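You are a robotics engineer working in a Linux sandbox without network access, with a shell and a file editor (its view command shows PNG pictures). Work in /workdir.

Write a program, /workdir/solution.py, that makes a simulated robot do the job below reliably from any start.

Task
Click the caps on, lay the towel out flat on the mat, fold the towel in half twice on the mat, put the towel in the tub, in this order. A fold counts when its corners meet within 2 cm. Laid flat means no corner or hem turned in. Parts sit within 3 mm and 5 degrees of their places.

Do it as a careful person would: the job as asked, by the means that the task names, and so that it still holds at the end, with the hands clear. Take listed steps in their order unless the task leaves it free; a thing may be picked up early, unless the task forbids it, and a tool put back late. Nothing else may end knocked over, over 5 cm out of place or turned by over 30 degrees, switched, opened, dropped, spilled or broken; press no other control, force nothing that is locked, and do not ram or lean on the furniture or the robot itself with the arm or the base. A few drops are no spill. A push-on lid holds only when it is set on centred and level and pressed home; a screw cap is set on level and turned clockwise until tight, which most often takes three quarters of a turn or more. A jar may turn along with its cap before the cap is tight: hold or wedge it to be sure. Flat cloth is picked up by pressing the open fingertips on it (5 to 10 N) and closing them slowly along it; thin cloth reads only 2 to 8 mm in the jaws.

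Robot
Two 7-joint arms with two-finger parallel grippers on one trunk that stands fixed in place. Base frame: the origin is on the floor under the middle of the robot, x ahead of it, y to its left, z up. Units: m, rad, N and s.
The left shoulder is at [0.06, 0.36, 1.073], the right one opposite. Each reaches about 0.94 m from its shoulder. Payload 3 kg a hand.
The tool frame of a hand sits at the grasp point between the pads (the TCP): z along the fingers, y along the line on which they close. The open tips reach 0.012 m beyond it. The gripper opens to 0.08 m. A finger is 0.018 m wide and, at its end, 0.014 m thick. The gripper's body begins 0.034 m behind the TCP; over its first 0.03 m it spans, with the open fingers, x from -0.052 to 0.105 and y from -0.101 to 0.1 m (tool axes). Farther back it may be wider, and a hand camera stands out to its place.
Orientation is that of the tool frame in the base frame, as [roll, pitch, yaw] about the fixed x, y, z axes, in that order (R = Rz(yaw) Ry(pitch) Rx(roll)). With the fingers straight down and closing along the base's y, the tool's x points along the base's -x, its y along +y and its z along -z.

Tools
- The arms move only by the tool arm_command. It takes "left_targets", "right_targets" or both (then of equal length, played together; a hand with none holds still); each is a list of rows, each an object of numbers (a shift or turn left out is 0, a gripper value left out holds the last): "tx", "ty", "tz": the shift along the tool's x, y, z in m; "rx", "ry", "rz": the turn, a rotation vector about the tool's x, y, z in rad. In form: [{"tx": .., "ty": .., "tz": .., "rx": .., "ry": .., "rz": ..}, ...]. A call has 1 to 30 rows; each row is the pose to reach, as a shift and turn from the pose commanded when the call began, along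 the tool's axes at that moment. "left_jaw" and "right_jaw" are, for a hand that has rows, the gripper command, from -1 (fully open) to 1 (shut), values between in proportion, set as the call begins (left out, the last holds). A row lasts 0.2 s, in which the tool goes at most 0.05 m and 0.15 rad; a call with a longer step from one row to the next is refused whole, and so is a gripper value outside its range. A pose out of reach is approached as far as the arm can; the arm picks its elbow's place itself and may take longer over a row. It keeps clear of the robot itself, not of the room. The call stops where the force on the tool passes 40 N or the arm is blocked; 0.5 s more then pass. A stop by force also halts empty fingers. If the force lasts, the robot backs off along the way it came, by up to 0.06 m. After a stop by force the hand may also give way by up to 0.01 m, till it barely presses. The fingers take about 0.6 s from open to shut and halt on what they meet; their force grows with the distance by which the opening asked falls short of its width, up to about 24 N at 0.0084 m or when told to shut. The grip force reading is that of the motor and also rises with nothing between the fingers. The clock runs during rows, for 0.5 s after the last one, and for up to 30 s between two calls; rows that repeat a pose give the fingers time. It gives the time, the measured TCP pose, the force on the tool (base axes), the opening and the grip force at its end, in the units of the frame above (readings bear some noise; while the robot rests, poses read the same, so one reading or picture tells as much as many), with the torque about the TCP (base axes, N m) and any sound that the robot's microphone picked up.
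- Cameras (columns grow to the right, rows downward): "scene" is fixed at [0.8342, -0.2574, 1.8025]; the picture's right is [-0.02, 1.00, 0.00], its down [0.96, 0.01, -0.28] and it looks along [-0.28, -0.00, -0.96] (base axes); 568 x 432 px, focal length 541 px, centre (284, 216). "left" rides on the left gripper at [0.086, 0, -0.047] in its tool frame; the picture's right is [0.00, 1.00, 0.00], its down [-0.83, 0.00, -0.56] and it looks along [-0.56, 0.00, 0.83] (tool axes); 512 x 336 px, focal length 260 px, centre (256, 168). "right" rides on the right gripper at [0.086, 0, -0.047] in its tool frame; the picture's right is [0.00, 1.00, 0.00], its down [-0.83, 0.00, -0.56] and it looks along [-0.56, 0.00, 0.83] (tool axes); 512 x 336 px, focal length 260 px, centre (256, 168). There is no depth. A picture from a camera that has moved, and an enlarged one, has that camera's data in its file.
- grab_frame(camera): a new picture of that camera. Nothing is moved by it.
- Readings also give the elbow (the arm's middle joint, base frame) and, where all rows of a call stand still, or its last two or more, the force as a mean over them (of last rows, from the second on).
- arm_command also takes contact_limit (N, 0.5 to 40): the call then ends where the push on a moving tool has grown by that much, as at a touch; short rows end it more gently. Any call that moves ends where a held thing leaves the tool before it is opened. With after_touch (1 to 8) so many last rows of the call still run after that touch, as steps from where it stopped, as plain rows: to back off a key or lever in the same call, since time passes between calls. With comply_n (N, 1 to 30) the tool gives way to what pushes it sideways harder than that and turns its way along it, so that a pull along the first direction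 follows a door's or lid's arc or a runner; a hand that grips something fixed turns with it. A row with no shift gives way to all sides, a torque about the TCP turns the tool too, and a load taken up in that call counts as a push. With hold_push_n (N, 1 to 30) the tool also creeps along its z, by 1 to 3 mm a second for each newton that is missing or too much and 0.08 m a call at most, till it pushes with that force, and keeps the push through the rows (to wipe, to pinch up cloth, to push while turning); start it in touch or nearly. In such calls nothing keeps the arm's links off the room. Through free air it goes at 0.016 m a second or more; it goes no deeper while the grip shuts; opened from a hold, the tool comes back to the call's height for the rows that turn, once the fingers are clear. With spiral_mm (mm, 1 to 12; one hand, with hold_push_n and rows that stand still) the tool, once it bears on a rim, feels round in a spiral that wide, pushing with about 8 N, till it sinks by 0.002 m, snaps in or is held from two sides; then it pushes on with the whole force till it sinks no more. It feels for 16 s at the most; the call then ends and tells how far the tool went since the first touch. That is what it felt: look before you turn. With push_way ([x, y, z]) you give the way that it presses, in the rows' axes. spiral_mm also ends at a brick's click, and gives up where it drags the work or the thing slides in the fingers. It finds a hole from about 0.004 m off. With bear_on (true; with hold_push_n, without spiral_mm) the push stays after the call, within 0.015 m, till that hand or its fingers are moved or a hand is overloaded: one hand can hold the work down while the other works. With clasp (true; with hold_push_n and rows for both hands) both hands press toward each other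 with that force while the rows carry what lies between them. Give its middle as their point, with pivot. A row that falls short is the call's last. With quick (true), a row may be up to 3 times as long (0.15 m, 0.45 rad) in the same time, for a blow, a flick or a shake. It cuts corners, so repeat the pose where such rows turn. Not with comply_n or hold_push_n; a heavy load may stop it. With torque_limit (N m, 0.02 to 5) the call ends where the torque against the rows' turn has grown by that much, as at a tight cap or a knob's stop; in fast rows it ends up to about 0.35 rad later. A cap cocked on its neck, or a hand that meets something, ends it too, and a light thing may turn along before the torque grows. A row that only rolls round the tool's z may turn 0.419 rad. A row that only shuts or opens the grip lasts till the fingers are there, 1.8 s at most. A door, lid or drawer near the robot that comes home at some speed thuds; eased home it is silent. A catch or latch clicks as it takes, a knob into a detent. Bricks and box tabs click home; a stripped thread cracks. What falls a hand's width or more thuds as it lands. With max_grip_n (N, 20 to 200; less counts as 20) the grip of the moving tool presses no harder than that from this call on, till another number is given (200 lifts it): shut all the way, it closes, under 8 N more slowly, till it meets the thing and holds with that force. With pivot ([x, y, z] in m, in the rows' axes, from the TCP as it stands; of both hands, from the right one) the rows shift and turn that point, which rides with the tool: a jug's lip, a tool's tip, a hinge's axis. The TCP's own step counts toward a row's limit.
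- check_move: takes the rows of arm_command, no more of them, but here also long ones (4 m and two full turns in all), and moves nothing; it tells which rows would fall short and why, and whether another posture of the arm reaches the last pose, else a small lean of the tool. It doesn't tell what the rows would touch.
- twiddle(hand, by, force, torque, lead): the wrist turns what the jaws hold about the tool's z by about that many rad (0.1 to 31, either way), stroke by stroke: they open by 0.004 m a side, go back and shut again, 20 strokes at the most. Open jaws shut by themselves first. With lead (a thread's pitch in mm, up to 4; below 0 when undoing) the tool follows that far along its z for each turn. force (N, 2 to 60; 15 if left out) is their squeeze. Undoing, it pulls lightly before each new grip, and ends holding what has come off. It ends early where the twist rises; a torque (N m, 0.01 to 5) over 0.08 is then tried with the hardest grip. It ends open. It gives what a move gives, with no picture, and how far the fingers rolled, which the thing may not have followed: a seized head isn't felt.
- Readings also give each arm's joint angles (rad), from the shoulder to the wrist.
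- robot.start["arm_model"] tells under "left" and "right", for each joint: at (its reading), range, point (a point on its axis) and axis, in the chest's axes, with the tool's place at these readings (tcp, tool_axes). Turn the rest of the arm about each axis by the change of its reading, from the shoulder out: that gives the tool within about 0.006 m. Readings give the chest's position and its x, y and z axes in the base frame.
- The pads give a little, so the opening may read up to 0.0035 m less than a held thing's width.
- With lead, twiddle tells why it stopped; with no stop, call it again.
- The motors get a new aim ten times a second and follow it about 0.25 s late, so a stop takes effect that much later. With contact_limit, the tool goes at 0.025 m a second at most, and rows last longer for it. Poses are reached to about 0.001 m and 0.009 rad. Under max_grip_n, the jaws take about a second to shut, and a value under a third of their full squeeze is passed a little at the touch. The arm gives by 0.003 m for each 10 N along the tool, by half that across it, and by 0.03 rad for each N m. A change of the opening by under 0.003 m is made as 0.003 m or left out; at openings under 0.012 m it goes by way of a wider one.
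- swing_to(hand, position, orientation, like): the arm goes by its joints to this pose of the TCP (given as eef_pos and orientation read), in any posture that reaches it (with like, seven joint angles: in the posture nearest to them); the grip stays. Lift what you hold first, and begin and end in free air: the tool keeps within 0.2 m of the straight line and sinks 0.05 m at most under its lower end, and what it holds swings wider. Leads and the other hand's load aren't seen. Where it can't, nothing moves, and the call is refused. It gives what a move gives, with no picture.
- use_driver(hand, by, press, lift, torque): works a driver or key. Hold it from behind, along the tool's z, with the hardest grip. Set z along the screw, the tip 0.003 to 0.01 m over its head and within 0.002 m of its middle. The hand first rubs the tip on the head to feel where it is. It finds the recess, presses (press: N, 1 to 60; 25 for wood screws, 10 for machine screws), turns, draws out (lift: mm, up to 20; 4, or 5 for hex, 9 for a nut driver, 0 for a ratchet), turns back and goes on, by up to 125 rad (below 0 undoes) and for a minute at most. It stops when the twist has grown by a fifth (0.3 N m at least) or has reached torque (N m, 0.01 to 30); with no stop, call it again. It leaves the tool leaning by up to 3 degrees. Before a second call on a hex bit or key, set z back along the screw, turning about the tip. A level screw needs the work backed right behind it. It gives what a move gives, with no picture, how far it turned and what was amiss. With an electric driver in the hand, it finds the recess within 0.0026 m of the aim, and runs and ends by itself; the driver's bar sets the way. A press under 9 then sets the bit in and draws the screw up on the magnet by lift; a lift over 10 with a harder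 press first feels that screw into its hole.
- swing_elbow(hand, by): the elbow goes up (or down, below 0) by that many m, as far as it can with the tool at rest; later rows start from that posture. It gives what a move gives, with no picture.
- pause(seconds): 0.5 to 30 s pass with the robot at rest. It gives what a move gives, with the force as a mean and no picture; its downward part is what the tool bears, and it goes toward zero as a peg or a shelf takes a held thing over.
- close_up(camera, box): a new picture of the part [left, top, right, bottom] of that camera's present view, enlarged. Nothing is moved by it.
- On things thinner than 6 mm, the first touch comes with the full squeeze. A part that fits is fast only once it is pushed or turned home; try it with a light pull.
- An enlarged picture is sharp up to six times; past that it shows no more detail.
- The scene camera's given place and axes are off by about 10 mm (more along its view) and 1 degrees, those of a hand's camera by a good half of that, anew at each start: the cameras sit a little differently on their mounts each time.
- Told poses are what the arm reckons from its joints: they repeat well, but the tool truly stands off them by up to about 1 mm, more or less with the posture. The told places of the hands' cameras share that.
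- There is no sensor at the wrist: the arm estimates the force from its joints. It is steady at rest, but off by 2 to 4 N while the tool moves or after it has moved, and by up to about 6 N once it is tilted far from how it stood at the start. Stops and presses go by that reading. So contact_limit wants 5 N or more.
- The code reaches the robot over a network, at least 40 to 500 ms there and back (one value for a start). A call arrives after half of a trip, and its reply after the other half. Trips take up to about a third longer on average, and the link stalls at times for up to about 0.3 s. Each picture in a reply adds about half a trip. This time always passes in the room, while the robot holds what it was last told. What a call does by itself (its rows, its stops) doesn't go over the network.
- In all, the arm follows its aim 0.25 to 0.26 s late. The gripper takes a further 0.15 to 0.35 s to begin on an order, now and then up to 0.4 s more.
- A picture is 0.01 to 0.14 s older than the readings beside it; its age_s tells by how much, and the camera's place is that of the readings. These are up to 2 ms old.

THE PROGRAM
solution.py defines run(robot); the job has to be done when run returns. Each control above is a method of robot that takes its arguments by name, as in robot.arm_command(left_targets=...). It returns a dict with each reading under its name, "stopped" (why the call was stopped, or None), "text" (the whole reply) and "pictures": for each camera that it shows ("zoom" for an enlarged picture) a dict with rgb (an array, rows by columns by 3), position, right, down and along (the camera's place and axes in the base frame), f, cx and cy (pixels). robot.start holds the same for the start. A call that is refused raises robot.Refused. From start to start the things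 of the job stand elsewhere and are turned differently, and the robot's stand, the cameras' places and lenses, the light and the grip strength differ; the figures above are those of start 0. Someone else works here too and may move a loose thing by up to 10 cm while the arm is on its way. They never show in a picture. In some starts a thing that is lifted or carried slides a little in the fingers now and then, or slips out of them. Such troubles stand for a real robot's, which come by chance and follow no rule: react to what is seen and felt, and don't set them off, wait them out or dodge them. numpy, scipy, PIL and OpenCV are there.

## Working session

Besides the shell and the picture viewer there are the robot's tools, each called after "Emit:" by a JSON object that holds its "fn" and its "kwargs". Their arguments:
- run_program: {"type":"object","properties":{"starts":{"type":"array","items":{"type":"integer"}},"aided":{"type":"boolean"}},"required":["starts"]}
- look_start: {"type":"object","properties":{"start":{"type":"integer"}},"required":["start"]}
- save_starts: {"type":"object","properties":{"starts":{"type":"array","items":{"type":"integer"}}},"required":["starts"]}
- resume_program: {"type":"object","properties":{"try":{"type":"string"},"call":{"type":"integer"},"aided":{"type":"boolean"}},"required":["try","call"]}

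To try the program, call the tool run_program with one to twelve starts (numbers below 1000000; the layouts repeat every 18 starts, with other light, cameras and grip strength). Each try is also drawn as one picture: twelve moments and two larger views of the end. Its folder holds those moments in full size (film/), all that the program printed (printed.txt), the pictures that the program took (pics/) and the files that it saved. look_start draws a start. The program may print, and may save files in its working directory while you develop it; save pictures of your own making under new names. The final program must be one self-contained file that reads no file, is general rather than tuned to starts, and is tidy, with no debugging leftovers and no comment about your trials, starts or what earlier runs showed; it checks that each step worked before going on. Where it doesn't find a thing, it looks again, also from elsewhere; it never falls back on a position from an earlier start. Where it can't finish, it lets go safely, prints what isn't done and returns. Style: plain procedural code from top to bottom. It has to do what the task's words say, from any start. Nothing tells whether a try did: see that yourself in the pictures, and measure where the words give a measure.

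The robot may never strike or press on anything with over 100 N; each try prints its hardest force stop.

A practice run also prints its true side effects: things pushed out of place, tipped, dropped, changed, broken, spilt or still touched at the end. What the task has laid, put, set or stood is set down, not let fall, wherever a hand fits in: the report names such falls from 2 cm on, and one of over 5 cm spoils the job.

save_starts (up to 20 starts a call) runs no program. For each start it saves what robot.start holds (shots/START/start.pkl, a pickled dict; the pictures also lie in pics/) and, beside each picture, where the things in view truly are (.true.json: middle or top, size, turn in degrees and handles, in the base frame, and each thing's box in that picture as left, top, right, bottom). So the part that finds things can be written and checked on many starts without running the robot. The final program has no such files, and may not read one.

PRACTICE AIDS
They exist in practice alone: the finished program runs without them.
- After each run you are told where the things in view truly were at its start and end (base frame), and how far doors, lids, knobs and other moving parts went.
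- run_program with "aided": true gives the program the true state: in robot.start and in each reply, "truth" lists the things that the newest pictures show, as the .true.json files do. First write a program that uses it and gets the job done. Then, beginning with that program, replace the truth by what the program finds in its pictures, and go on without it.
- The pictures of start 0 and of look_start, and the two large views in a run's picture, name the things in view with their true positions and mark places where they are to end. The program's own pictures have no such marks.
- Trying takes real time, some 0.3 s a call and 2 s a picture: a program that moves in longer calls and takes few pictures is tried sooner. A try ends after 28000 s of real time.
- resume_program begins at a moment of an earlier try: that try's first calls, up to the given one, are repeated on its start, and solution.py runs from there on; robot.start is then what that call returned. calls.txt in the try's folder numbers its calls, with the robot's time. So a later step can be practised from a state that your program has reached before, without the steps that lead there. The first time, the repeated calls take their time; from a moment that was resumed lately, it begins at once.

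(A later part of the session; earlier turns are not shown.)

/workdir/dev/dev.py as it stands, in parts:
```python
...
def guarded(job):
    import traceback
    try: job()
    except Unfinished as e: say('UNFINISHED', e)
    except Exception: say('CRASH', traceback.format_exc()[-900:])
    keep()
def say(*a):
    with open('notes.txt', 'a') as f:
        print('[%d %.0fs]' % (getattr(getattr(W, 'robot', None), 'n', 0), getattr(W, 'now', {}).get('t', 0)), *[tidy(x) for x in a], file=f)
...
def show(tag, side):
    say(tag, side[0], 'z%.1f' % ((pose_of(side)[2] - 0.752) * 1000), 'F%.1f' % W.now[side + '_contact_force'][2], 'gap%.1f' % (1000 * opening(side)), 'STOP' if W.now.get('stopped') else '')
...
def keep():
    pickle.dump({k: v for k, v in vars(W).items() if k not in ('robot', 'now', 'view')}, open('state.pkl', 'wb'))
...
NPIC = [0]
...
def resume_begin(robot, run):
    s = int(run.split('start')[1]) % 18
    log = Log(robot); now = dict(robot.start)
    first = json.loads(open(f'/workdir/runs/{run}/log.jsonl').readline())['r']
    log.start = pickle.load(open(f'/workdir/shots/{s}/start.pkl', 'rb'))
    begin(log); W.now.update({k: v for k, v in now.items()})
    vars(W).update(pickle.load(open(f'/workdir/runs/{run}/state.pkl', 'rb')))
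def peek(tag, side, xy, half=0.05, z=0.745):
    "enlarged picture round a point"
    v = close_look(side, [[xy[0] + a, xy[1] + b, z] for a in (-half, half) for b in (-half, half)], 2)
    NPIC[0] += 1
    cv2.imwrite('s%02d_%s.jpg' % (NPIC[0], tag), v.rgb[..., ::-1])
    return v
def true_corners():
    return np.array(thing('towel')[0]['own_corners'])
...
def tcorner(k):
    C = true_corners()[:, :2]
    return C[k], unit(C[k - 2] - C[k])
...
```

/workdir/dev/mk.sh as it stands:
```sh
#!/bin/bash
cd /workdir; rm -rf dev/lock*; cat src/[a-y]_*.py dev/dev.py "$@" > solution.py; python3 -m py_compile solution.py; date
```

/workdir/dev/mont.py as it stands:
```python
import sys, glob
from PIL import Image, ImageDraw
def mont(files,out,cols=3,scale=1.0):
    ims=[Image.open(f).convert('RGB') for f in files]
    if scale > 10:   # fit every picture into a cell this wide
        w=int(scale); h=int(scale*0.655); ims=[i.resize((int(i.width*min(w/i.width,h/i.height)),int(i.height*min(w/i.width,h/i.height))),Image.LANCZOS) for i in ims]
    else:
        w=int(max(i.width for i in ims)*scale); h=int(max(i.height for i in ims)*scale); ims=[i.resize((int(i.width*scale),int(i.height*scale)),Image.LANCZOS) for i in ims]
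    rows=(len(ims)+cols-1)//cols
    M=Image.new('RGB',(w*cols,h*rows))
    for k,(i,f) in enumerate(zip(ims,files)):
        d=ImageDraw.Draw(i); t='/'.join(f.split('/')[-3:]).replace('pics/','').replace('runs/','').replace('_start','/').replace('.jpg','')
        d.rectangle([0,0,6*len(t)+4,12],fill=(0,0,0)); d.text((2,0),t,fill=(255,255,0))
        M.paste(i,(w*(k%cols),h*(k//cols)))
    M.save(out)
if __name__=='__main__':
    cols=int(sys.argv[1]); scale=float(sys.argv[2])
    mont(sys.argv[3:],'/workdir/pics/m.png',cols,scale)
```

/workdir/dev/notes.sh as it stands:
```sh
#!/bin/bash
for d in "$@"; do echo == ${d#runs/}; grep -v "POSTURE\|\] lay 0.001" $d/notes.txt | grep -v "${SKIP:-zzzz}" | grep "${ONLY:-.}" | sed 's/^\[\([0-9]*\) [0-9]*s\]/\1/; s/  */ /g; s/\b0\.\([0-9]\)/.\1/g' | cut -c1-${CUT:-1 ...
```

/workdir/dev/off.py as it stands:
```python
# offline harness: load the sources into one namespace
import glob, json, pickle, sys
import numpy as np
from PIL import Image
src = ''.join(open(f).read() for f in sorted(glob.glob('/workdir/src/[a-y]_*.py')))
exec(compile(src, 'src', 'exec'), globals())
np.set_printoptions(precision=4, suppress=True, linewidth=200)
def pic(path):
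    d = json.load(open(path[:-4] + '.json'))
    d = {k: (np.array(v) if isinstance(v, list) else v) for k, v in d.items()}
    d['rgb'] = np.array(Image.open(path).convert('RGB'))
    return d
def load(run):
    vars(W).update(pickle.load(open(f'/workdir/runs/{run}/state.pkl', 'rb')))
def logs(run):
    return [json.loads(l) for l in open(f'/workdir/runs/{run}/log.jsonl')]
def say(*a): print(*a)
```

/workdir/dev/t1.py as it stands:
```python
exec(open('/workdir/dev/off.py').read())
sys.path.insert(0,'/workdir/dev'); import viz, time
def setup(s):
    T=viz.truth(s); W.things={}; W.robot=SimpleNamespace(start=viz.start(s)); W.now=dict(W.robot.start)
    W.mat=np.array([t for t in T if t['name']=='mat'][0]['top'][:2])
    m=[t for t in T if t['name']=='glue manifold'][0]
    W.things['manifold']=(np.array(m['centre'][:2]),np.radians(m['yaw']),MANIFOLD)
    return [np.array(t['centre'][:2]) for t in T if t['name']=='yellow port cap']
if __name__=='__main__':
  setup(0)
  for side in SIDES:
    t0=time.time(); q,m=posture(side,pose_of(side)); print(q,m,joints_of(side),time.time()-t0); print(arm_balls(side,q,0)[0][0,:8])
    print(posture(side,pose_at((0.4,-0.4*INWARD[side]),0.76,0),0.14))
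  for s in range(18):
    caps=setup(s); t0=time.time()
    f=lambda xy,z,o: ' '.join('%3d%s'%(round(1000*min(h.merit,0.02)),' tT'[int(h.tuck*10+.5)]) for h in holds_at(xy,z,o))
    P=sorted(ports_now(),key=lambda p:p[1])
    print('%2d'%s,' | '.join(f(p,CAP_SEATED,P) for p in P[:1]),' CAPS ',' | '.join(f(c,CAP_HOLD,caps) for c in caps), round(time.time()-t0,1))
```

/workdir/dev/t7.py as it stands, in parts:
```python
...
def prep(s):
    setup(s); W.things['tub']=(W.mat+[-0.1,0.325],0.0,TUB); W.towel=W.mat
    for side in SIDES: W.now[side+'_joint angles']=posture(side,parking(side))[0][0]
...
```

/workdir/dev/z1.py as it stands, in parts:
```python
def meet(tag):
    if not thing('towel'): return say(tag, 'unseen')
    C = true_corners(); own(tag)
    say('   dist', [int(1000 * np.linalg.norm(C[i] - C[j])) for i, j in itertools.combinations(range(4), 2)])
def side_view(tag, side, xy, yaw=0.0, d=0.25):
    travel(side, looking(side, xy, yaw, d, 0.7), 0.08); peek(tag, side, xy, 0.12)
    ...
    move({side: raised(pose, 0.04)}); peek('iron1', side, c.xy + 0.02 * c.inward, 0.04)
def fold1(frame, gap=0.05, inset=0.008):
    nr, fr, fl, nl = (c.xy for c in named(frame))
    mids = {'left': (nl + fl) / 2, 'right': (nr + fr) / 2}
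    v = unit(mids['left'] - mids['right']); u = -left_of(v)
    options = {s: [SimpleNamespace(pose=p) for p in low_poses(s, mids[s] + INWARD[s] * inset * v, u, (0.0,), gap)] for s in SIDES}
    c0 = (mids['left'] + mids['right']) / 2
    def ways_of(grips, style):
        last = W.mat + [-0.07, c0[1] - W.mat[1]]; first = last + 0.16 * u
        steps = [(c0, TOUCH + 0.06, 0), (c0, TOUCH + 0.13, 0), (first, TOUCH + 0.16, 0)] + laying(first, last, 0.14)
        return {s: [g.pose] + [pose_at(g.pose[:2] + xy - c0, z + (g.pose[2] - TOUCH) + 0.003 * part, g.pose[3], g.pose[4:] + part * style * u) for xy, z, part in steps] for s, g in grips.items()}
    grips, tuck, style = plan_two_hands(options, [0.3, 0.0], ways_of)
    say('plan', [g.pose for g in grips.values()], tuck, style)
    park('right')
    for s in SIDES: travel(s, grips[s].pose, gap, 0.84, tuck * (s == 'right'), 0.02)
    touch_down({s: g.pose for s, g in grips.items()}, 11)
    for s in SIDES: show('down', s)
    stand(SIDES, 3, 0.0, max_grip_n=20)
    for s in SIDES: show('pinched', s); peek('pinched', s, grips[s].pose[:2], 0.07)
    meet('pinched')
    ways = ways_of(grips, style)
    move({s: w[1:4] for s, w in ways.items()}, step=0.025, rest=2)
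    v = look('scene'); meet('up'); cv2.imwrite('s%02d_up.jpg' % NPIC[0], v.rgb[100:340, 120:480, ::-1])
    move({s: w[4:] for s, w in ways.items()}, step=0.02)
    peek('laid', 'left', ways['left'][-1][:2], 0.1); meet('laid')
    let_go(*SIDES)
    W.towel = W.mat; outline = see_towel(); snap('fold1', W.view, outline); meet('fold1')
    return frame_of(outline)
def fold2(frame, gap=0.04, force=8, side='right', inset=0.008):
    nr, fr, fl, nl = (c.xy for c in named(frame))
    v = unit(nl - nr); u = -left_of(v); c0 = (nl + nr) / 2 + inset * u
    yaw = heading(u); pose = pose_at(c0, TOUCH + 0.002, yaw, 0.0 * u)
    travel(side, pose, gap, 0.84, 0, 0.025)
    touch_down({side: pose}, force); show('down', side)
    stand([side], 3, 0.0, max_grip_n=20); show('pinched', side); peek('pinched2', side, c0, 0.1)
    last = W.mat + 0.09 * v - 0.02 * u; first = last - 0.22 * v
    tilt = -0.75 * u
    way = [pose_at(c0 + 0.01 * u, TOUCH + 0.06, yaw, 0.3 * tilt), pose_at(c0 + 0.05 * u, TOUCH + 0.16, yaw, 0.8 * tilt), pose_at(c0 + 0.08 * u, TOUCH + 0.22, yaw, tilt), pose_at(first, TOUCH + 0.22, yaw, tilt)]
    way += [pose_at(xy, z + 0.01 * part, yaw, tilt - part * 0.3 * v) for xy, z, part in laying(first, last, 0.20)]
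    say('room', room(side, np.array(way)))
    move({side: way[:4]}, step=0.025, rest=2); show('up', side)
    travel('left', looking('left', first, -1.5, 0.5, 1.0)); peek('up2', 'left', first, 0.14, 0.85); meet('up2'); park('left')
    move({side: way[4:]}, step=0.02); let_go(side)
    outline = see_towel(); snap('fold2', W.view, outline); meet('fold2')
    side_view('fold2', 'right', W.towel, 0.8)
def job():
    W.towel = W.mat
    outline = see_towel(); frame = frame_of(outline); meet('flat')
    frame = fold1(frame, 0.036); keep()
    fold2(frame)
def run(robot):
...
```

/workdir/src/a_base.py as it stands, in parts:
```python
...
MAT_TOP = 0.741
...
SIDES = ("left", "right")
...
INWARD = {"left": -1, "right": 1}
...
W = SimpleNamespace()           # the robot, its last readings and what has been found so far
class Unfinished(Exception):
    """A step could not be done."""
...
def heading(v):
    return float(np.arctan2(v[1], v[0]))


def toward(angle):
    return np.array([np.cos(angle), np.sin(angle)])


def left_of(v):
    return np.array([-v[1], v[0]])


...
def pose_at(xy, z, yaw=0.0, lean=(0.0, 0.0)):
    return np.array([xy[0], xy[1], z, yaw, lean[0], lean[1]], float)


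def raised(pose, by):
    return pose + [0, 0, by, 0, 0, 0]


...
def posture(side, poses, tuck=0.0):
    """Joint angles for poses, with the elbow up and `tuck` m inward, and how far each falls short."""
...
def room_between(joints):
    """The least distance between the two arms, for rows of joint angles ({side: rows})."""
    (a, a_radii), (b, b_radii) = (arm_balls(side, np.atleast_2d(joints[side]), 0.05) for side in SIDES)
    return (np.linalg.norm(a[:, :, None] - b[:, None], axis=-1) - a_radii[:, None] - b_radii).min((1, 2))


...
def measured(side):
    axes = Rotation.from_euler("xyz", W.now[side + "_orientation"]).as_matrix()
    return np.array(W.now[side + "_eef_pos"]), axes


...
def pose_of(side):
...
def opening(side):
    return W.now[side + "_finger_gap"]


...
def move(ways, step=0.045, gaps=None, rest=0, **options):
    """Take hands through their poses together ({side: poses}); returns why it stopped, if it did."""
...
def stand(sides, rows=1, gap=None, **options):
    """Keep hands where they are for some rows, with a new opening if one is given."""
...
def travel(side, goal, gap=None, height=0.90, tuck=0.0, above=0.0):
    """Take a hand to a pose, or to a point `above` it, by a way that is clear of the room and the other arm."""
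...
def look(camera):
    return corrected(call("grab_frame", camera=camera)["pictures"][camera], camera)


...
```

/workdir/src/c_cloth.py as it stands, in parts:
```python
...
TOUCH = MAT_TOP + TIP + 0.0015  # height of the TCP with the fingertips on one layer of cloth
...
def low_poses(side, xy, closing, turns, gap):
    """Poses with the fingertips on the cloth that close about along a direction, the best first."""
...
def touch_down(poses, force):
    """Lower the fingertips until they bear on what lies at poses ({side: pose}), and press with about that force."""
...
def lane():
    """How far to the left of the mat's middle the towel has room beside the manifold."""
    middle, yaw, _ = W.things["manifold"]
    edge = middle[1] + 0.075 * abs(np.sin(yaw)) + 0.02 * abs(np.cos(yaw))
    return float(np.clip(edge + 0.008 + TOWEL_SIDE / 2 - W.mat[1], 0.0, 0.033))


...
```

Emit:
{"fn": "resume_program", "kwargs": {"try": "022_start0", "call": 106, "aided": true}}

```text
start 0: the program ran to its end; ended at 269 s after 55 calls; force stops 1, the hardest at 40 N; side effects: none; picture: runs/025_start0/film.png
truly, at the start (base frame, m): glue manifold middle [0.608, -0.524, 0.763], turned 174.0 degrees; yellow port cap middle [0.719, -0.497, 0.749], turned -79.0 degrees; yellow port cap middle [0.585, -0.6, 0.749], turned -129.0 degrees; yellow port cap middle [0.468, -0.465, 0.749], turned 120.0 degrees; yellow port cap middle [0.453, -0.558, 0.749], turned -37.0 degrees; towel middle [0.77, 0.027, 0.756], its own corners [[0.745, 0.028, 0.741], [0.714, -0.04, 0.756], [0.729, 0.003, 0.777], [0.832, 0.138, 0.741]], 28% lying open; mat top [0.64, -0.255, 0.741], turned -90.0 degrees; tub middle [0.54, 0.07, 0.765], turned -90.0 degrees; burnt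 screen middle [0.89, -0.095, 0.765], turned -90.0 degrees; new screen middle [0.875, -0.155, 0.765], turned -90.0 degrees; screen retainer middle [0.92, -0.035, 0.745], turned -90.0 degrees
truly, at the end (base frame, m): glue manifold middle [0.608, -0.524, 0.763], turned 174.0 degrees; yellow port cap middle [0.719, -0.497, 0.749], turned -79.0 degrees; yellow port cap middle [0.585, -0.6, 0.749], turned -129.0 degrees; yellow port cap middle [0.468, -0.465, 0.749], turned 120.0 degrees; yellow port cap middle [0.453, -0.558, 0.749], turned -37.0 degrees; towel middle [0.641, -0.279, 0.753], its own corners [[0.572, -0.255, 0.742], [0.688, -0.377, 0.742], [0.603, -0.229, 0.752], [0.582, -0.267, 0.742]], 32% lying open; mat top [0.64, -0.255, 0.741], turned -90.0 degrees; tub top [0.54, 0.073, 0.744], turned -91.0 degrees; test record slip middle [0.475, 0.34, 0.881], its own corners [[0.425, 0.374, 0.88], [0.425, 0.306, 0.881], [0.525, 0.306, 0.88], [0.525, 0.374, 0.88]], 100% lying open; rubber stamp middle [0.59, 0.355, 0.918], turned -90.0 degrees; test record slip middle [0.479, 0.412, 0.881], its own corners [[0.429, 0.446, 0.88], [0.429, 0.378, 0.88], [0.529, 0.378, 0.88], [0.529, 0.446, 0.88]], 100% lying open; filter bell middle [0.885, -0.395, 0.777], turned -90.0 degrees; glue filter base middle [0.895, -0.27, 0.803], turned -90.0 degrees; scrap tray middle [0.82, -0.525, 0.755], turned -90.0 degrees; test record slip middle [0.475, 0.484, 0.881], its own corners [[0.425, 0.518, 0.88], [0.425, 0.45, 0.88], [0.525, 0.45, 0.88], [0.525, 0.518, 0.88]], 100% lying open; new screen middle [0.875, -0.155, 0.765], turned -90.0 degrees
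truly, parts that move: bronze bush slides from 0 (shut) to 10 (open) mm: 0 at the start, 0 to 0 on the way, 0 at the end
```

```bash
cd /workdir; CUT=200 dev/notes.sh runs/025_start0; python3 dev/mont.py 4 390 runs/025_start0/s*.jpg
```

```text
== 025_start0
6 true flat (-151,-146,8) (125,-140,2) (122,133,16) (-165,142,2) open .96
6 dist (276,390,288,273,404,287)
6 plan ([ .616 -.114 .756 1.61 .016 -.4 ],[ .627 -.386 .754 -1.531 0. -0. ]) 0 .3
14 down l z5.3 F4.6 gap36.0 
14 down r z3.0 F10.0 gap35.7 
15 pinched l z5.3 F5.1 gap0.0 
16 pinched r z3.0 F7.5 gap0.3 
17 true pinched (-147,-147,8) (126,-141,2) (119,137,16) (-160,145,2) open .95
17 dist (273,389,292,278,404,279)
19 true up (-147,-147,8) (126,-141,2) (119,137,16) (-160,145,2) open .95
19 dist (273,389,292,278,404,279)
21 true laid (-147,-147,8) (126,-141,2) (119,137,16) (-160,145,2) open .95
21 dist (273,389,292,278,404,279)
32 true fold1 (-152,-143,8) (126,-141,2) (119,138,16) (-162,145,2) open .96
32 dist (278,390,288,279,405,281)
36 down r z3.2 F3.7 gap39.8 
37 ODD row 1 (right hand): the force on the tool passed its limit at 40 
37 pinched r z3.4 F1.4 gap24.1 STOP
38 room [.106 .184 .189 .143 .143 .134 .084 .034 .015]
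39 up r z222.4 F0.8 gap2.4 
41 true up2 (-89,-117,115) (48,-123,2) (-36,26,11) (-90,-113,118) open .27
41 dist (177,184,5,171,180,183)
52 true fold2 (-68,-1,2) (48,-123,2) (-37,25,12) (-58,-13,2) open .32
52 dist (168,41,15,170,152,44)
```

View /workdir/pics/m.png

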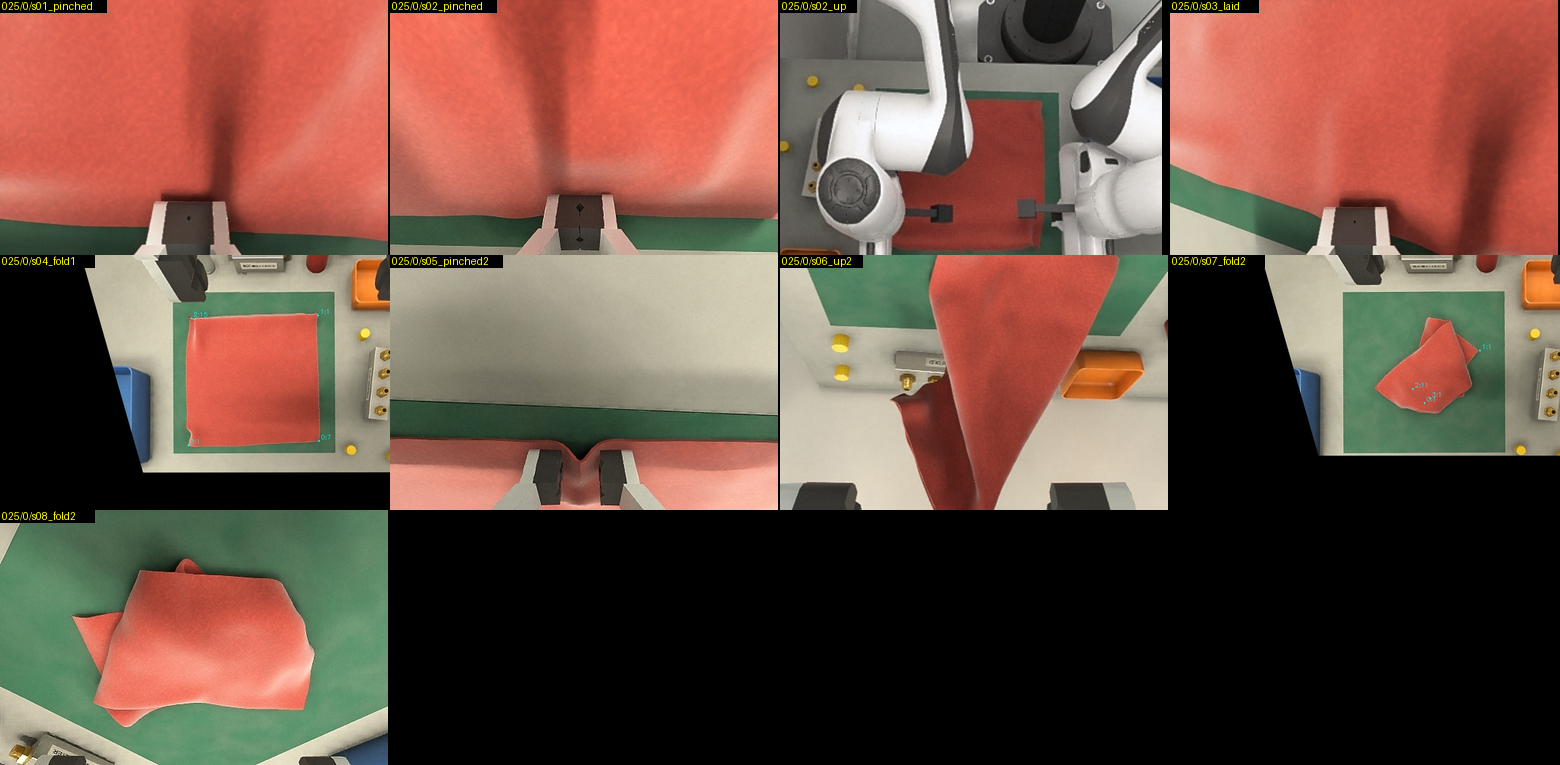

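```bash
cd /workdir && python3 - <<'E'
p='/workdir/dev/z1.py'; s=open(p).read()
s=s.replace("def fold1(frame, gap=0.05, inset=0.008):","def fold1(frame, gap=0.05, inset=0.008, radial=False):")
s=s.replace("inset * v, u, (0.0,), gap)","inset * v, v if radial else u, (0.0,), gap)")
s=s.replace("for s, g in grips.items()}, 11)","for s, g in grips.items()}, 8)")
s=s.replace("    meet('pinched')\n","    meet('pinched')\n    if not all(opening(s) > 0.001 for s in SIDES): raise Unfinished('no hold')\n")
s=s.replace("    peek('laid', 'left', ways['left'][-1][:2], 0.1); meet('laid')\n","")
s=s.replace("fold1(frame, 0.036); keep()\n    fold2(frame)","fold1(frame, 0.048, 0.018, True); keep()\n    side_view('fold1', 'right', W.towel, 0.3, 0.35)\n    fold2(frame, 0.06)")
s=s.replace("    move({s: w[4:] for s, w in ways.items()}, step=0.02)","    for s in SIDES: peek('up', s, W.mat, 0.3)\n    move({s: w[4:] for s, w in ways.items()}, step=0.02)")
s=s.replace("; cv2.imwrite('s%02d_up.jpg' % NPIC[0], v.rgb[100:340, 120:480, ::-1])","")
s=s.replace("yaw = heading(u); pose = pose_at(c0, TOUCH + 0.002","yaw = heading(u); pose = pose_at(c0, TOUCH + 0.003")
open(p,'w').write(s)
E
dev/mk.sh dev/z1.py
```

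```text
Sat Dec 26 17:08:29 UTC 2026
```

Emit:
{"fn": "resume_program", "kwargs": {"try": "022_start0", "call": 106, "aided": true}}

```text
start 0: the program ran to its end; ended at 184 s after 6 calls; force stops 0; side effects: none; picture: runs/026_start0/film.png
truly, at the start (base frame, m): glue manifold middle [0.608, -0.524, 0.763], turned 174.0 degrees; yellow port cap middle [0.719, -0.497, 0.749], turned -79.0 degrees; yellow port cap middle [0.585, -0.6, 0.749], turned -129.0 degrees; yellow port cap middle [0.468, -0.465, 0.749], turned 120.0 degrees; yellow port cap middle [0.453, -0.558, 0.749], turned -37.0 degrees; towel middle [0.77, 0.027, 0.756], its own corners [[0.745, 0.028, 0.741], [0.714, -0.04, 0.756], [0.729, 0.003, 0.777], [0.832, 0.138, 0.741]], 28% lying open; mat top [0.64, -0.255, 0.741], turned -90.0 degrees; tub middle [0.54, 0.07, 0.765], turned -90.0 degrees; burnt screen middle [0.89, -0.095, 0.765], turned -90.0 degrees; new screen middle [0.875, -0.155, 0.765], turned -90.0 degrees; screen retainer middle [0.92, -0.035, 0.745], turned -90.0 degrees
truly, at the end (base frame, m): glue manifold middle [0.608, -0.524, 0.763], turned 174.0 degrees; yellow port cap middle [0.719, -0.497, 0.749], turned -79.0 degrees; yellow port cap middle [0.585, -0.6, 0.749], turned -129.0 degrees; yellow port cap middle [0.468, -0.465, 0.749], turned 120.0 degrees; yellow port cap middle [0.453, -0.558, 0.749], turned -37.0 degrees; towel middle [0.625, -0.252, 0.743], its own corners [[0.489, -0.4, 0.748], [0.765, -0.394, 0.742], [0.762, -0.121, 0.756], [0.475, -0.112, 0.742]], 96% lying open; mat top [0.64, -0.255, 0.741], turned -90.0 degrees; tub top [0.54, 0.073, 0.744], turned -91.0 degrees; test record slip middle [0.475,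 0.34, 0.881], its own corners [[0.425, 0.374, 0.88], [0.425, 0.306, 0.881], [0.525, 0.306, 0.88], [0.525, 0.374, 0.88]], 100% lying open; rubber stamp middle [0.59, 0.355, 0.918], turned -90.0 degrees; test record slip middle [0.479, 0.412, 0.881], its own corners [[0.429, 0.446, 0.88], [0.429, 0.378, 0.88], [0.529, 0.378, 0.88], [0.529, 0.446, 0.88]], 100% lying open; test record slip middle [0.475, 0.484, 0.881], its own corners [[0.425, 0.518, 0.88], [0.425, 0.45, 0.88], [0.525, 0.45, 0.88], [0.525, 0.518, 0.88]], 100% lying open; ink pad middle [0.585, 0.455, 0.886], turned -88.0 degrees; tub middle [0.54, 0.073, 0.765], turned -91.0 degrees; bronze bush middle [0.69, 0.435, 0.912], slid to 0.0 (shut 0.0, open 0.01); stem guide block middle [0.69, 0.435, 0.895], turned -96.0 degrees
truly, parts that move: bronze bush slides from 0 (shut) to 10 (open) mm: 0 at the start, 0 to 0 on the way, 0 at the end
```

```bash
cd /workdir; CUT=200 dev/notes.sh runs/026_start0; python3 dev/mont.py 4 390 runs/026_start0/s*.jpg
```

```text
== 026_start0
6 true flat (-151,-146,8) (125,-140,2) (122,133,16) (-165,142,2) open .96
6 dist (276,390,288,273,404,287)
6 CRASH Traceback (most recent call last):
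 File "solution.py", line 1226, in guarded
 try: job()
 ~~~^^
 File "solution.py", line 1366, in job
 frame = fold1(frame, .048, .018, True); keep()
 File "solution.py", line 1328, in fold1
 grips, tuck, style = plan_two_hands(options, [.3, .0], ways_of)
 ^^^^^^^^^^^^^^^^^^
TypeError: cannot unpack non-iterable NoneType objectTraceback (most recent call last):
  File "/workdir/dev/mont.py", line 18, in <module>
    mont(sys.argv[3:],'/workdir/pics/m.png',cols,scale)
    ~~~~^^^^^^^^^^^^^^^^^^^^^^^^^^^^^^^^^^^^^^^^^^^^^^^
  File "/workdir/dev/mont.py", line 4, in mont
    ims=[Image.open(f).convert('RGB') for f in files]
         ~~~~~~~~~~^^^
    fp = builtins.open(filename, "rb")
FileNotFoundError: [Errno 2] No such file or directory: 'runs/026_start0/s*.jpg'
```

View /workdir/pics/m.png

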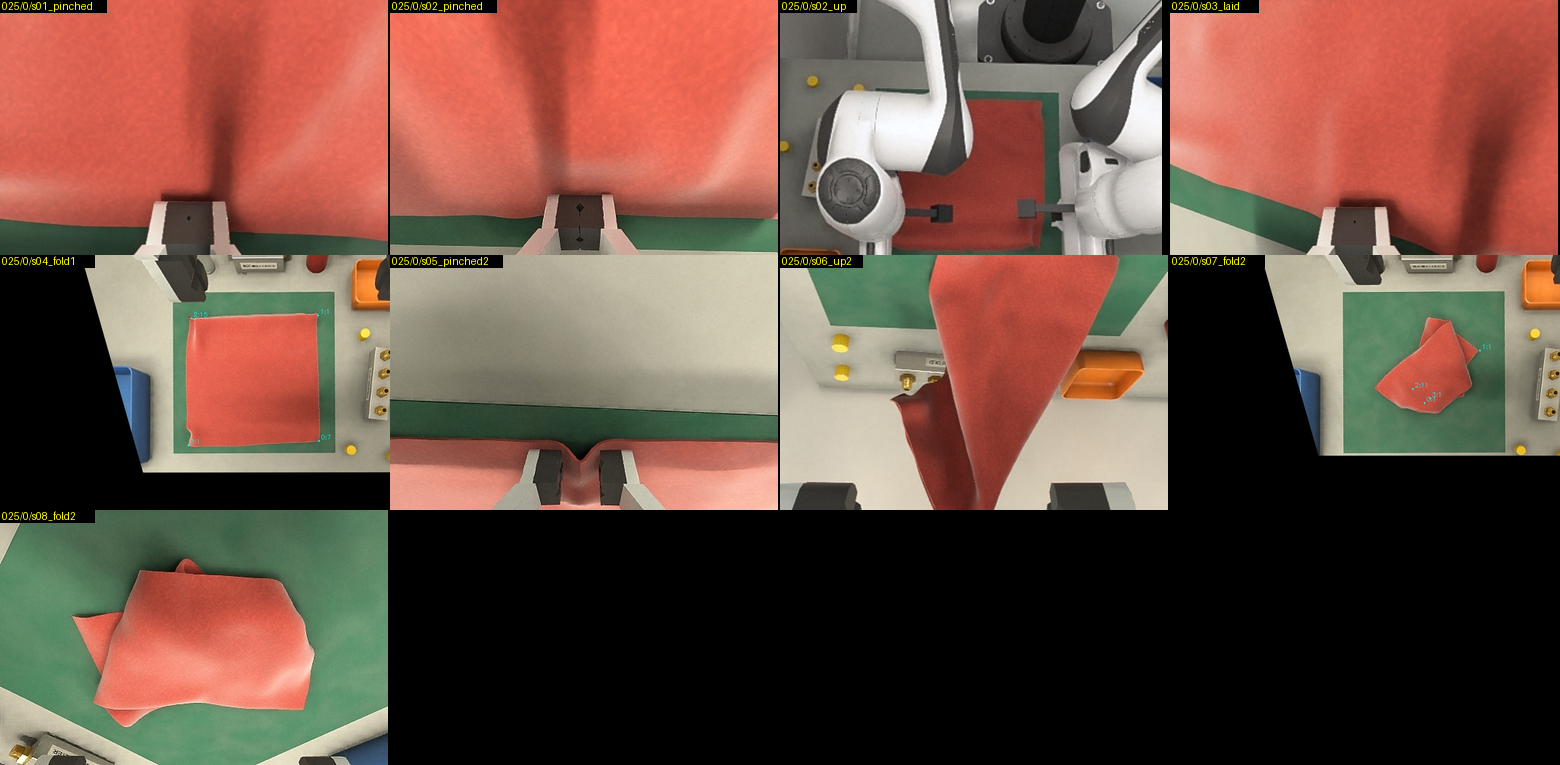

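```bash
cd /workdir && cat dev/t7.py | head -40
```

```text
exec(open('/workdir/dev/t1.py').read().split("if __name__")[0])
NAMES=['wall','counter','cthings','press','leaflet','bell','fbase','stem','news','burnt','ret','tray']
def worst(side, joints, gap):
    centres, radii = arm_balls(side, joints, gap)
    out=[]
    for b,n in zip(BENCH,NAMES):
        g=np.array([box_gap(centres[:,k:k+1]-[*W.mat,0], radii[k:k+1], b[None]) for k in range(len(radii))])
        k,r=np.unravel_index(g.argmin(),g.shape); out.append((round(g.min(),3),n,int(k),int(r)))
    g=((centres[...,2]-radii)[:,:-6]-TABLE+0.004).T; k,r=np.unravel_index(g.argmin(),g.shape); out.append((round(g.min(),3),'table',int(k),int(r)))
    for n,(middle,yaw,boxes) in W.things.items():
        turn = Rotation.from_rotvec([0, 0, yaw]).as_matrix()
        c=(centres - [*middle, 0]) @ turn
        g=np.array([box_gap(c[:,k:k+1], radii[k:k+1], boxes) for k in range(len(radii))])
        k,r=np.unravel_index(g.argmin(),g.shape); out.append((round(g.min(),3),n,int(k),int(r)))
    return [(float(a),b,c,d) for a,b,c,d in sorted(out)[:3] if a<0.01]
def explain(ways, starts):
    paths={}
    for side, way in ways.items():
        path = [starts[side][None]]; misses=[]
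        for start, end in zip(way, way[1:]):
            leg, miss = followed(side, path[-1][-1], start, end); misses.append(round(miss,3))
            path.append(leg[np.linspace(0, len(leg) - 1, 7, dtype=int)[1:]])
        paths[side] = np.vstack(path)
        print('   ',side, misses if max(misses)>0.002 else '', worst(side, paths[side], 0.03))
    if len(paths)==2:
        r=room_between(paths); print('    between',r.min().round(3),r.argmin())
def prep(s):
    setup(s); W.things['tub']=(W.mat+[-0.1,0.325],0.0,TUB); W.towel=W.mat
    for side in SIDES: W.now[side+'_joint angles']=posture(side,parking(side))[0][0]
C=lambda x,y,a: SimpleNamespace(xy=W.mat+[x,y],inward=toward(a),square=1)
if __name__=='__main__':
  for s in (1,4,0):
    prep(s)
    for name,a,b,hem in (('kite',C(0.12,0.39,-1.8),C(0.15,0.09,2.3),False),('near',C(-0.14,0.15,-0.78),C(-0.14,-0.135,0.78),True),('far',C(0.14,0.15,-2.36),C(0.14,-0.135,2.36),True)):
        print(s,name)
        for side,c in zip(SIDES,(a,b)):
            for half in (0.5,-0.5):
                xy=c.xy+0.016*c.inward
                yaw=in_yaw_range(side,xy,heading(c.inward)+half*np.pi)
                p=pose_at(xy,TOUCH,yaw); q,m=posture(side,p)
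```

```bash
cd /workdir && sed -n 1,20p dev/t1.py; cat > dev/t8.py <<'E'
exec(open('/workdir/dev/t7.py').read().split("if __name__=='__main__':\n  for s")[0])
for s in (0,4,1,10,17):
    prep(s); l=lane(); print(s, round(l,3))
    for name,d,ins,gap in (('radial',np.array([0,1.]),0.018,0.048),('cross',np.array([1.,0]),0.008,0.06)):
        P={k: low_poses(k, W.mat+[-0.01,l-INWARD[k]*(0.145-ins)], d,(0.0,),gap) for k in SIDES}
        print('  ',name,{k:[(float(round(p[3],2)),float(np.hypot(*p[4:]).round(1))) for p in v] for k,v in P.items()})
        for a,b in itertools.product(*P.values()):
            print('      ',[float(room_between({'left':posture('left',a)[0][0],'right':posture('right',b,t)[0][0]})[0].round(3)) for t in (0,0.12)],end='')
        print()
E
python3 dev/t8.py
```

```text
exec(open('/workdir/dev/off.py').read())
sys.path.insert(0,'/workdir/dev'); import viz, time
def setup(s):
    T=viz.truth(s); W.things={}; W.robot=SimpleNamespace(start=viz.start(s)); W.now=dict(W.robot.start)
    W.mat=np.array([t for t in T if t['name']=='mat'][0]['top'][:2])
    m=[t for t in T if t['name']=='glue manifold'][0]
    W.things['manifold']=(np.array(m['centre'][:2]),np.radians(m['yaw']),MANIFOLD)
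    return [np.array(t['centre'][:2]) for t in T if t['name']=='yellow port cap']
if __name__=='__main__':
  setup(0)
  for side in SIDES:
    t0=time.time(); q,m=posture(side,pose_of(side)); print(q,m,joints_of(side),time.time()-t0); print(arm_balls(side,q,0)[0][0,:8])
    print(posture(side,pose_at((0.4,-0.4*INWARD[side]),0.76,0),0.14))
  for s in range(18):
    caps=setup(s); t0=time.time()
    f=lambda xy,z,o: ' '.join('%3d%s'%(round(1000*min(h.merit,0.02)),' tT'[int(h.tuck*10+.5)]) for h in holds_at(xy,z,o))
    P=sorted(ports_now(),key=lambda p:p[1])
    print('%2d'%s,' | '.join(f(p,CAP_SEATED,P) for p in P[:1]),' CAPS ',' | '.join(f(c,CAP_HOLD,caps) for c in caps), round(time.time()-t0,1))
0 0.0
   radial {'left': [(0.0, 0.2), (-3.14, 0.2)], 'right': [(0.0, 0.0), (3.14, 0.0)]}
       [0.04, 0.013]       [0.04, 0.013]       [0.04, 0.013]       [0.04, 0.013]
   cross {'left': [(-1.57, 0.2), (1.57, 0.4)], 'right': [(1.57, 0.0), (-1.57, 0.0)]}
       [0.035, 0.005]       [0.035, 0.005]       [0.104, 0.08]       [0.088, 0.08]
4 0.0
   radial {'left': [(0.0, 0.2), (-3.14, 0.2)], 'right': [(0.0, 0.2), (3.14, 0.4)]}
       [0.039, 0.043]       [0.052, 0.077]       [0.039, 0.043]       [0.052, 0.077]
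   cross {'left': [(-1.57, 0.2)], 'right': [(1.57, 0.0), (-1.57, 0.0)]}
       [0.013, -0.007]       [0.013, -0.007]
1 0.0
   radial {'left': [(0.0, 0.4), (-3.14, 0.4)], 'right': [(-0.0, 0.0), (3.14, 0.0)]}
       [0.052, 0.002]       [0.052, 0.002]       [0.052, 0.002]       [0.052, 0.002]
   cross {'left': [(1.57, 0.2), (-1.57, 0.2)], 'right': [(-1.57, 0.0), (1.57, 0.0)]}
       [0.069, 0.056]       [0.089, 0.056]       [0.058, 0.013]       [0.058, 0.013]
10 0.018
   radial {'left': [], 'right': []}

   cross {'left': [(-1.57, 0.2), (1.57, 0.4)], 'right': [(1.57, 0.2), (-1.57, 0.2)]}
       [0.018, -0.01]       [0.018, -0.01]       [0.095, 0.056]       [0.085, 0.056]
17 0.0
   radial {'left': [(0.0, 0.4), (-3.14, 0.4)], 'right': [(0.0, 0.0), (3.14, 0.0)]}
       [0.052, 0.008]       [0.052, 0.008]       [0.052, 0.008]       [0.052, 0.008]
   cross {'left': [(1.57, 0.2), (-1.57, 0.2)], 'right': [(1.57, 0.0), (-1.57, 0.0)]}
       [0.084, 0.055]       [0.069, 0.055]       [0.043, 0.017]       [0.043, 0.017]
```

```bash
cd /workdir && sed -i "s/fold1(frame, 0.048, 0.018, True)/fold1(frame, 0.078, 0.009)/; s/fold2(frame, 0.06)/fold2(frame, 0.07, 8, 'right', 0.01)/" dev/z1.py && dev/mk.sh dev/z1.py
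```

```text
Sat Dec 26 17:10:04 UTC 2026
```

Emit:
{"fn": "resume_program", "kwargs": {"try": "022_start0", "call": 106, "aided": true}}

```text
start 0: the program ran to its end; ended at 290 s after 72 calls; force stops 0; side effects: none; picture: runs/027_start0/film.png
truly, at the start (base frame, m): glue manifold middle [0.608, -0.524, 0.763], turned 174.0 degrees; yellow port cap middle [0.719, -0.497, 0.749], turned -79.0 degrees; yellow port cap middle [0.585, -0.6, 0.749], turned -129.0 degrees; yellow port cap middle [0.468, -0.465, 0.749], turned 120.0 degrees; yellow port cap middle [0.453, -0.558, 0.749], turned -37.0 degrees; towel middle [0.77, 0.027, 0.756], its own corners [[0.745, 0.028, 0.741], [0.714, -0.04, 0.756], [0.729, 0.003, 0.777], [0.832, 0.138, 0.741]], 28% lying open; mat top [0.64, -0.255, 0.741], turned -90.0 degrees; tub middle [0.54, 0.07, 0.765], turned -90.0 degrees; burnt screen middle [0.89, -0.095, 0.765], turned -90.0 degrees; new screen middle [0.875, -0.155, 0.765], turned -90.0 degrees; screen retainer middle [0.92, -0.035, 0.745], turned -90.0 degrees
truly, at the end (base frame, m): glue manifold middle [0.608, -0.524, 0.763], turned 174.0 degrees; yellow port cap middle [0.719, -0.497, 0.749], turned -79.0 degrees; yellow port cap middle [0.585, -0.6, 0.749], turned -129.0 degrees; yellow port cap middle [0.468, -0.465, 0.749], turned 120.0 degrees; yellow port cap middle [0.453, -0.558, 0.749], turned -37.0 degrees; towel middle [0.609, -0.245, 0.745], its own corners [[0.679, -0.379, 0.742], [0.692, -0.391, 0.742], [0.677, -0.098, 0.754], [0.62, -0.094, 0.749]], 51% lying open; mat top [0.64, -0.255, 0.741], turned -90.0 degrees; tub top [0.54, 0.073, 0.744], turned -91.0 degrees; test record slip middle [0.475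, 0.34, 0.881], its own corners [[0.425, 0.374, 0.88], [0.425, 0.306, 0.881], [0.525, 0.306, 0.88], [0.525, 0.374, 0.88]], 100% lying open; rubber stamp middle [0.59, 0.355, 0.918], turned -90.0 degrees; test record slip middle [0.479, 0.412, 0.881], its own corners [[0.429, 0.446, 0.88], [0.429, 0.378, 0.88], [0.529, 0.378, 0.88], [0.529, 0.446, 0.88]], 100% lying open; test record slip middle [0.475, 0.484, 0.881], its own corners [[0.425, 0.518, 0.88], [0.425, 0.45, 0.88], [0.525, 0.45, 0.88], [0.525, 0.518, 0.88]], 100% lying open; ink pad middle [0.585, 0.455, 0.886], turned -88.0 degrees; tub middle [0.54, 0.073, 0.765], turned -91.0 degrees; filter bell middle [0.885, -0.395, 0.777], turned -90.0 degrees; glue filter base middle [0.895, -0.27, 0.803], turned -90.0 degrees
truly, parts that move: bronze bush slides from 0 (shut) to 10 (open) mm: 0 at the start, 0 to 0 on the way, 0 at the end
```

```bash
cd /workdir; CUT=200 dev/notes.sh runs/027_start0; rm pics/m.png; python3 dev/mont.py 4 390 runs/027_start0/s*.jpg
```

```text
== 027_start0
12 true flat (-151,-146,8) (125,-140,2) (122,133,16) (-165,142,2) open .96
12 dist (276,390,288,273,404,287)
12 plan ([ .616 -.115 .756 1.613 .017 -.4 ],[ .627 -.384 .754 -1.528 0. -0. ]) 0 .3
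20 down l z5.3 F3.2 gap77.9 
20 down r z3.1 F5.0 gap77.2 
21 pinched l z5.6 F2.9 gap3.7 
22 pinched r z3.2 F2.3 gap2.7 
23 true pinched (-117,-143,8) (106,-142,2) (94,153,10) (-127,147,2) open .78
23 dist (223,363,290,295,371,221)
25 true up (98,-123,42) (100,-138,43) (95,155,46) (82,151,59) open .12
25 dist (15,278,274,293,290,18)
42 true fold1 (40,-125,2) (52,-138,2) (37,155,13) (-20,161,5) open .5
42 dist (17,280,292,293,307,57)
50 down r z11.4 F6.7 gap68.7 
51 pinched r z8.8 F-.2 gap0.0 
52 room [.106 .184 .16 .14 .14 .133 .086 .036 .015]
53 up r z222.8 F1.0 gap0.0 
55 true up2 (39,-125,2) (51,-138,2) (37,155,14) (-21,159,11) open .51
55 dist (17,280,290,293,305,58)
69 true fold2 (39,-125,2) (52,-137,2) (37,156,14) (-20,160,9) open .51
69 dist (17,281,291,293,305,57)
```

View /workdir/pics/m.png

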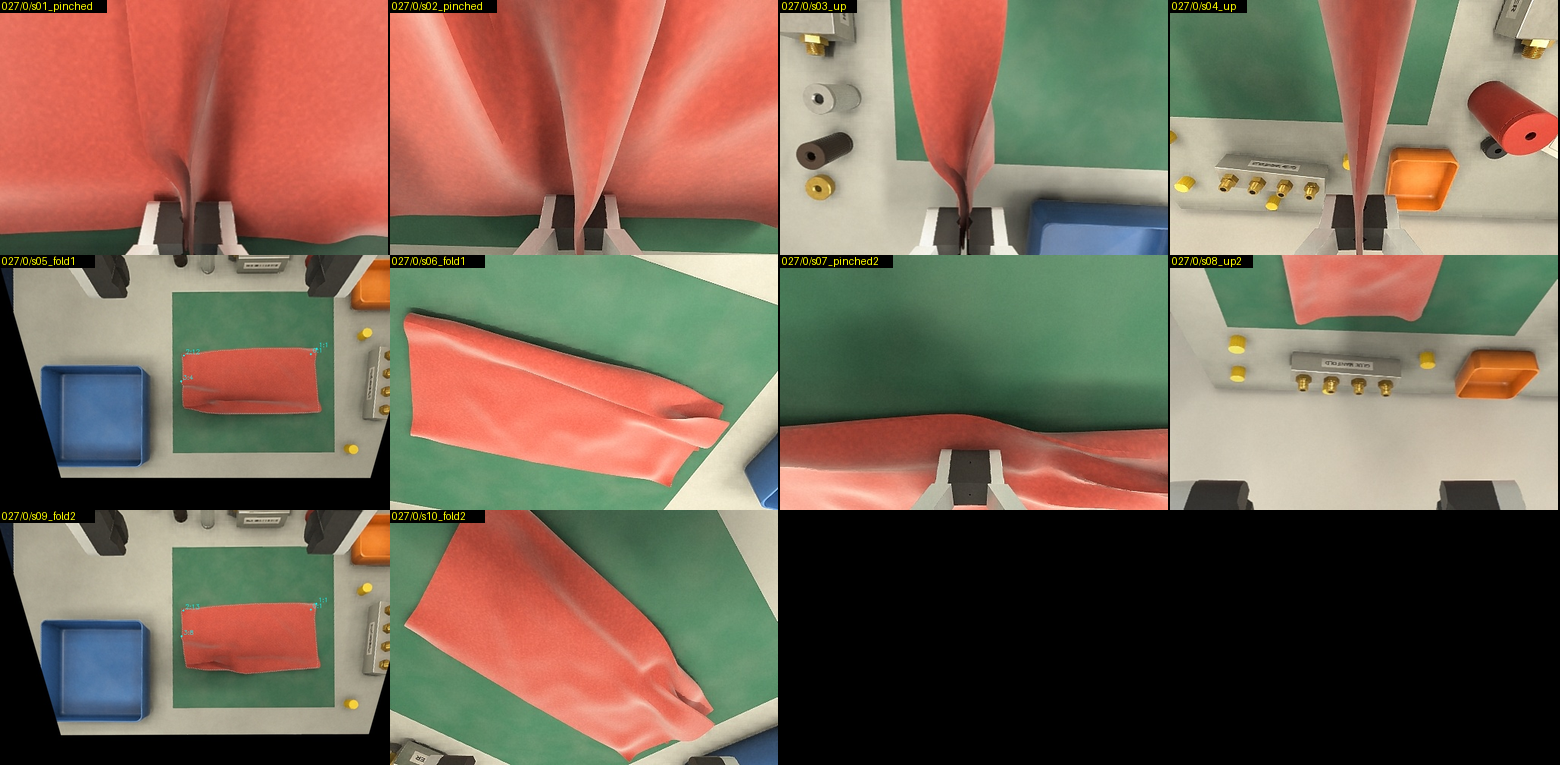

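```bash
cd /workdir && cat > dev/z2.py <<'E'
R = 'right'
def st(tag, k):
    C = true_corners()
    say(tag, 'k%d' % k, 'sides %d %d diag %d z %d' % tuple(1000 * v for v in (*(np.linalg.norm(C[k, :2] - C[(k + j) % 4, :2]) for j in (1, 3, 2)), C[k, 2] - MAT_TOP)), 'hand z%.1f' % (1000 * (pose_of(R)[2] - 0.753)))
def rub(xy, i, how, force=5):
    pose = low_poses(R, xy, left_of(i), (0.0, 0.4, -0.4), 0.01)[0]
    travel(R, pose, 0.0, 0.80, above=0.03)
    move({R: raised(pose, -0.008)}, step=0.003, contact_limit=5); show('touch', R)
    here = pose_of(R); down = (-measured(R)[1][2]).tolist()
    if how == 'circle': way = [here + [*(0.004 * (toward(a + heading(i)) - i)), 0, 0, 0, 0] for a in np.arange(1, 25) * np.pi / 4]
    if how == 'twist': way = [here + [0, 0, 0, a, 0, 0] for a in (0.35, -0.35, 0.35, -0.35, 0)]
    if how == 'along': way = [here + [*(a * i), 0, 0, 0, 0] for a in (-0.006, 0.006, -0.006, 0.006, -0.006, 0)]
    move({R: way}, step=0.0032, hold_push_n=force, push_way=down); show(how, R)
    move({R: raised(pose, 0.04)})
def cycle(k, d, release, how):
    tag = '%d_%d_%s_%s' % (k, d * 1000, release, how)
    c, i = tcorner(k); gap = 2 * (d + 0.009) + 0.012
    pose = low_poses(R, c + d * i, left_of(i), (0.0,), gap)[0]
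    travel(R, pose, gap, 0.80, above=0.015); touch_down({R: pose}, -1); stand([R], 3, 0.0, max_grip_n=20); show('pinch ' + tag, R)
    move({R: [pose + [*(0.05 * i), 0.10, 0, 0, 0], pose + [*(-0.003 * i), 0.003, 0, 0, 0]]}, step=0.03)
    if release == 'press': touch_down({R: pose}, 5)
    stand([R], 2, 0.04); move({R: raised(pose, 0.04)}, step=0.03)
    peek(tag + '_off', R, c + d * i, 0.04); st('off', k)
    c, i = tcorner(k); rub(c + 0.016 * i, i, how); peek(tag + '_rub', R, c + d * i, 0.04); st('rubbed', k)
def job():
    look(R); c, i = tcorner(2); st('before', 2)
    rub(c + 0.012 * i, i, 'circle'); peek('fin', R, c + 0.02 * i, 0.04); st('after', 2)
    cycle(1, 0.017, 'press', 'twist'); cycle(0, 0.017, 'press', 'circle'); cycle(3, 0.010, 'plain', 'along')
    cycle(2, 0.010, 'press', 'twist'); cycle(0, 0.010, 'plain', 'twist'); cycle(1, 0.010, 'plain', 'circle')
def run(robot):
    resume_begin(robot, '022_start0')
    guarded(job)
E
dev/mk.sh dev/z2.py
```

```text
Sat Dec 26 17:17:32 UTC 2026
```

Emit:
{"fn": "resume_program", "kwargs": {"try": "022_start0", "call": 106, "aided": true}}

```text
start 0: the program ran to its end; ended at 315 s after 80 calls; force stops 2, the hardest at 40 N; side effects: none; picture: runs/028_start0/film.png
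truly, at the start (base frame, m): glue manifold middle [0.608, -0.524, 0.763], turned 174.0 degrees; yellow port cap middle [0.719, -0.497, 0.749], turned -79.0 degrees; yellow port cap middle [0.585, -0.6, 0.749], turned -129.0 degrees; yellow port cap middle [0.468, -0.465, 0.749], turned 120.0 degrees; yellow port cap middle [0.453, -0.558, 0.749], turned -37.0 degrees; towel middle [0.77, 0.027, 0.756], its own corners [[0.745, 0.028, 0.741], [0.714, -0.04, 0.756], [0.729, 0.003, 0.777], [0.832, 0.138, 0.741]], 28% lying open; mat top [0.64, -0.255, 0.741], turned -90.0 degrees; tub middle [0.54, 0.07, 0.765], turned -90.0 degrees; burnt screen middle [0.89, -0.095, 0.765], turned -90.0 degrees; new screen middle [0.875, -0.155, 0.765], turned -90.0 degrees; screen retainer middle [0.92, -0.035, 0.745], turned -90.0 degrees
truly, at the end (base frame, m): glue manifold middle [0.608, -0.524, 0.763], turned 174.0 degrees; yellow port cap middle [0.719, -0.497, 0.749], turned -79.0 degrees; yellow port cap middle [0.585, -0.6, 0.749], turned -129.0 degrees; yellow port cap middle [0.468, -0.465, 0.749], turned 120.0 degrees; yellow port cap middle [0.453, -0.558, 0.749], turned -37.0 degrees; towel middle [0.601, -0.195, 0.747], its own corners [[0.469, -0.103, 0.752], [0.63, -0.343, 0.744], [0.756, -0.11, 0.75], [0.476, -0.134, 0.749]], 54% lying open; mat top [0.64, -0.255, 0.741], turned -90.0 degrees; tub top [0.54, 0.073, 0.744], turned -91.0 degrees; new screen middle [0.875, -0.155, 0.765], turned -90.0 degrees; burnt screen middle [0.89, -0.095, 0.765], turned -90.0 degrees; screen retainer middle [0.92, -0.035, 0.745], turned -90.0 degrees; glue filter base middle [0.895, -0.27, 0.803], turned -90.0 degrees; test record slip middle [0.475, 0.34, 0.881],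 its own corners [[0.425, 0.374, 0.88], [0.425, 0.306, 0.881], [0.525, 0.306, 0.88], [0.525, 0.374, 0.88]], 100% lying open; rubber stamp middle [0.59, 0.355, 0.918], turned -90.0 degrees; tub middle [0.54, 0.073, 0.765], turned -91.0 degrees; test record slip middle [0.479, 0.412, 0.881], its own corners [[0.429, 0.446, 0.88], [0.429, 0.378, 0.88], [0.529, 0.378, 0.88], [0.529, 0.446, 0.88]], 100% lying open
truly, parts that move: bronze bush slides from 0 (shut) to 10 (open) mm: 0 at the start, 0 to 0 on the way, 0 at the end
```

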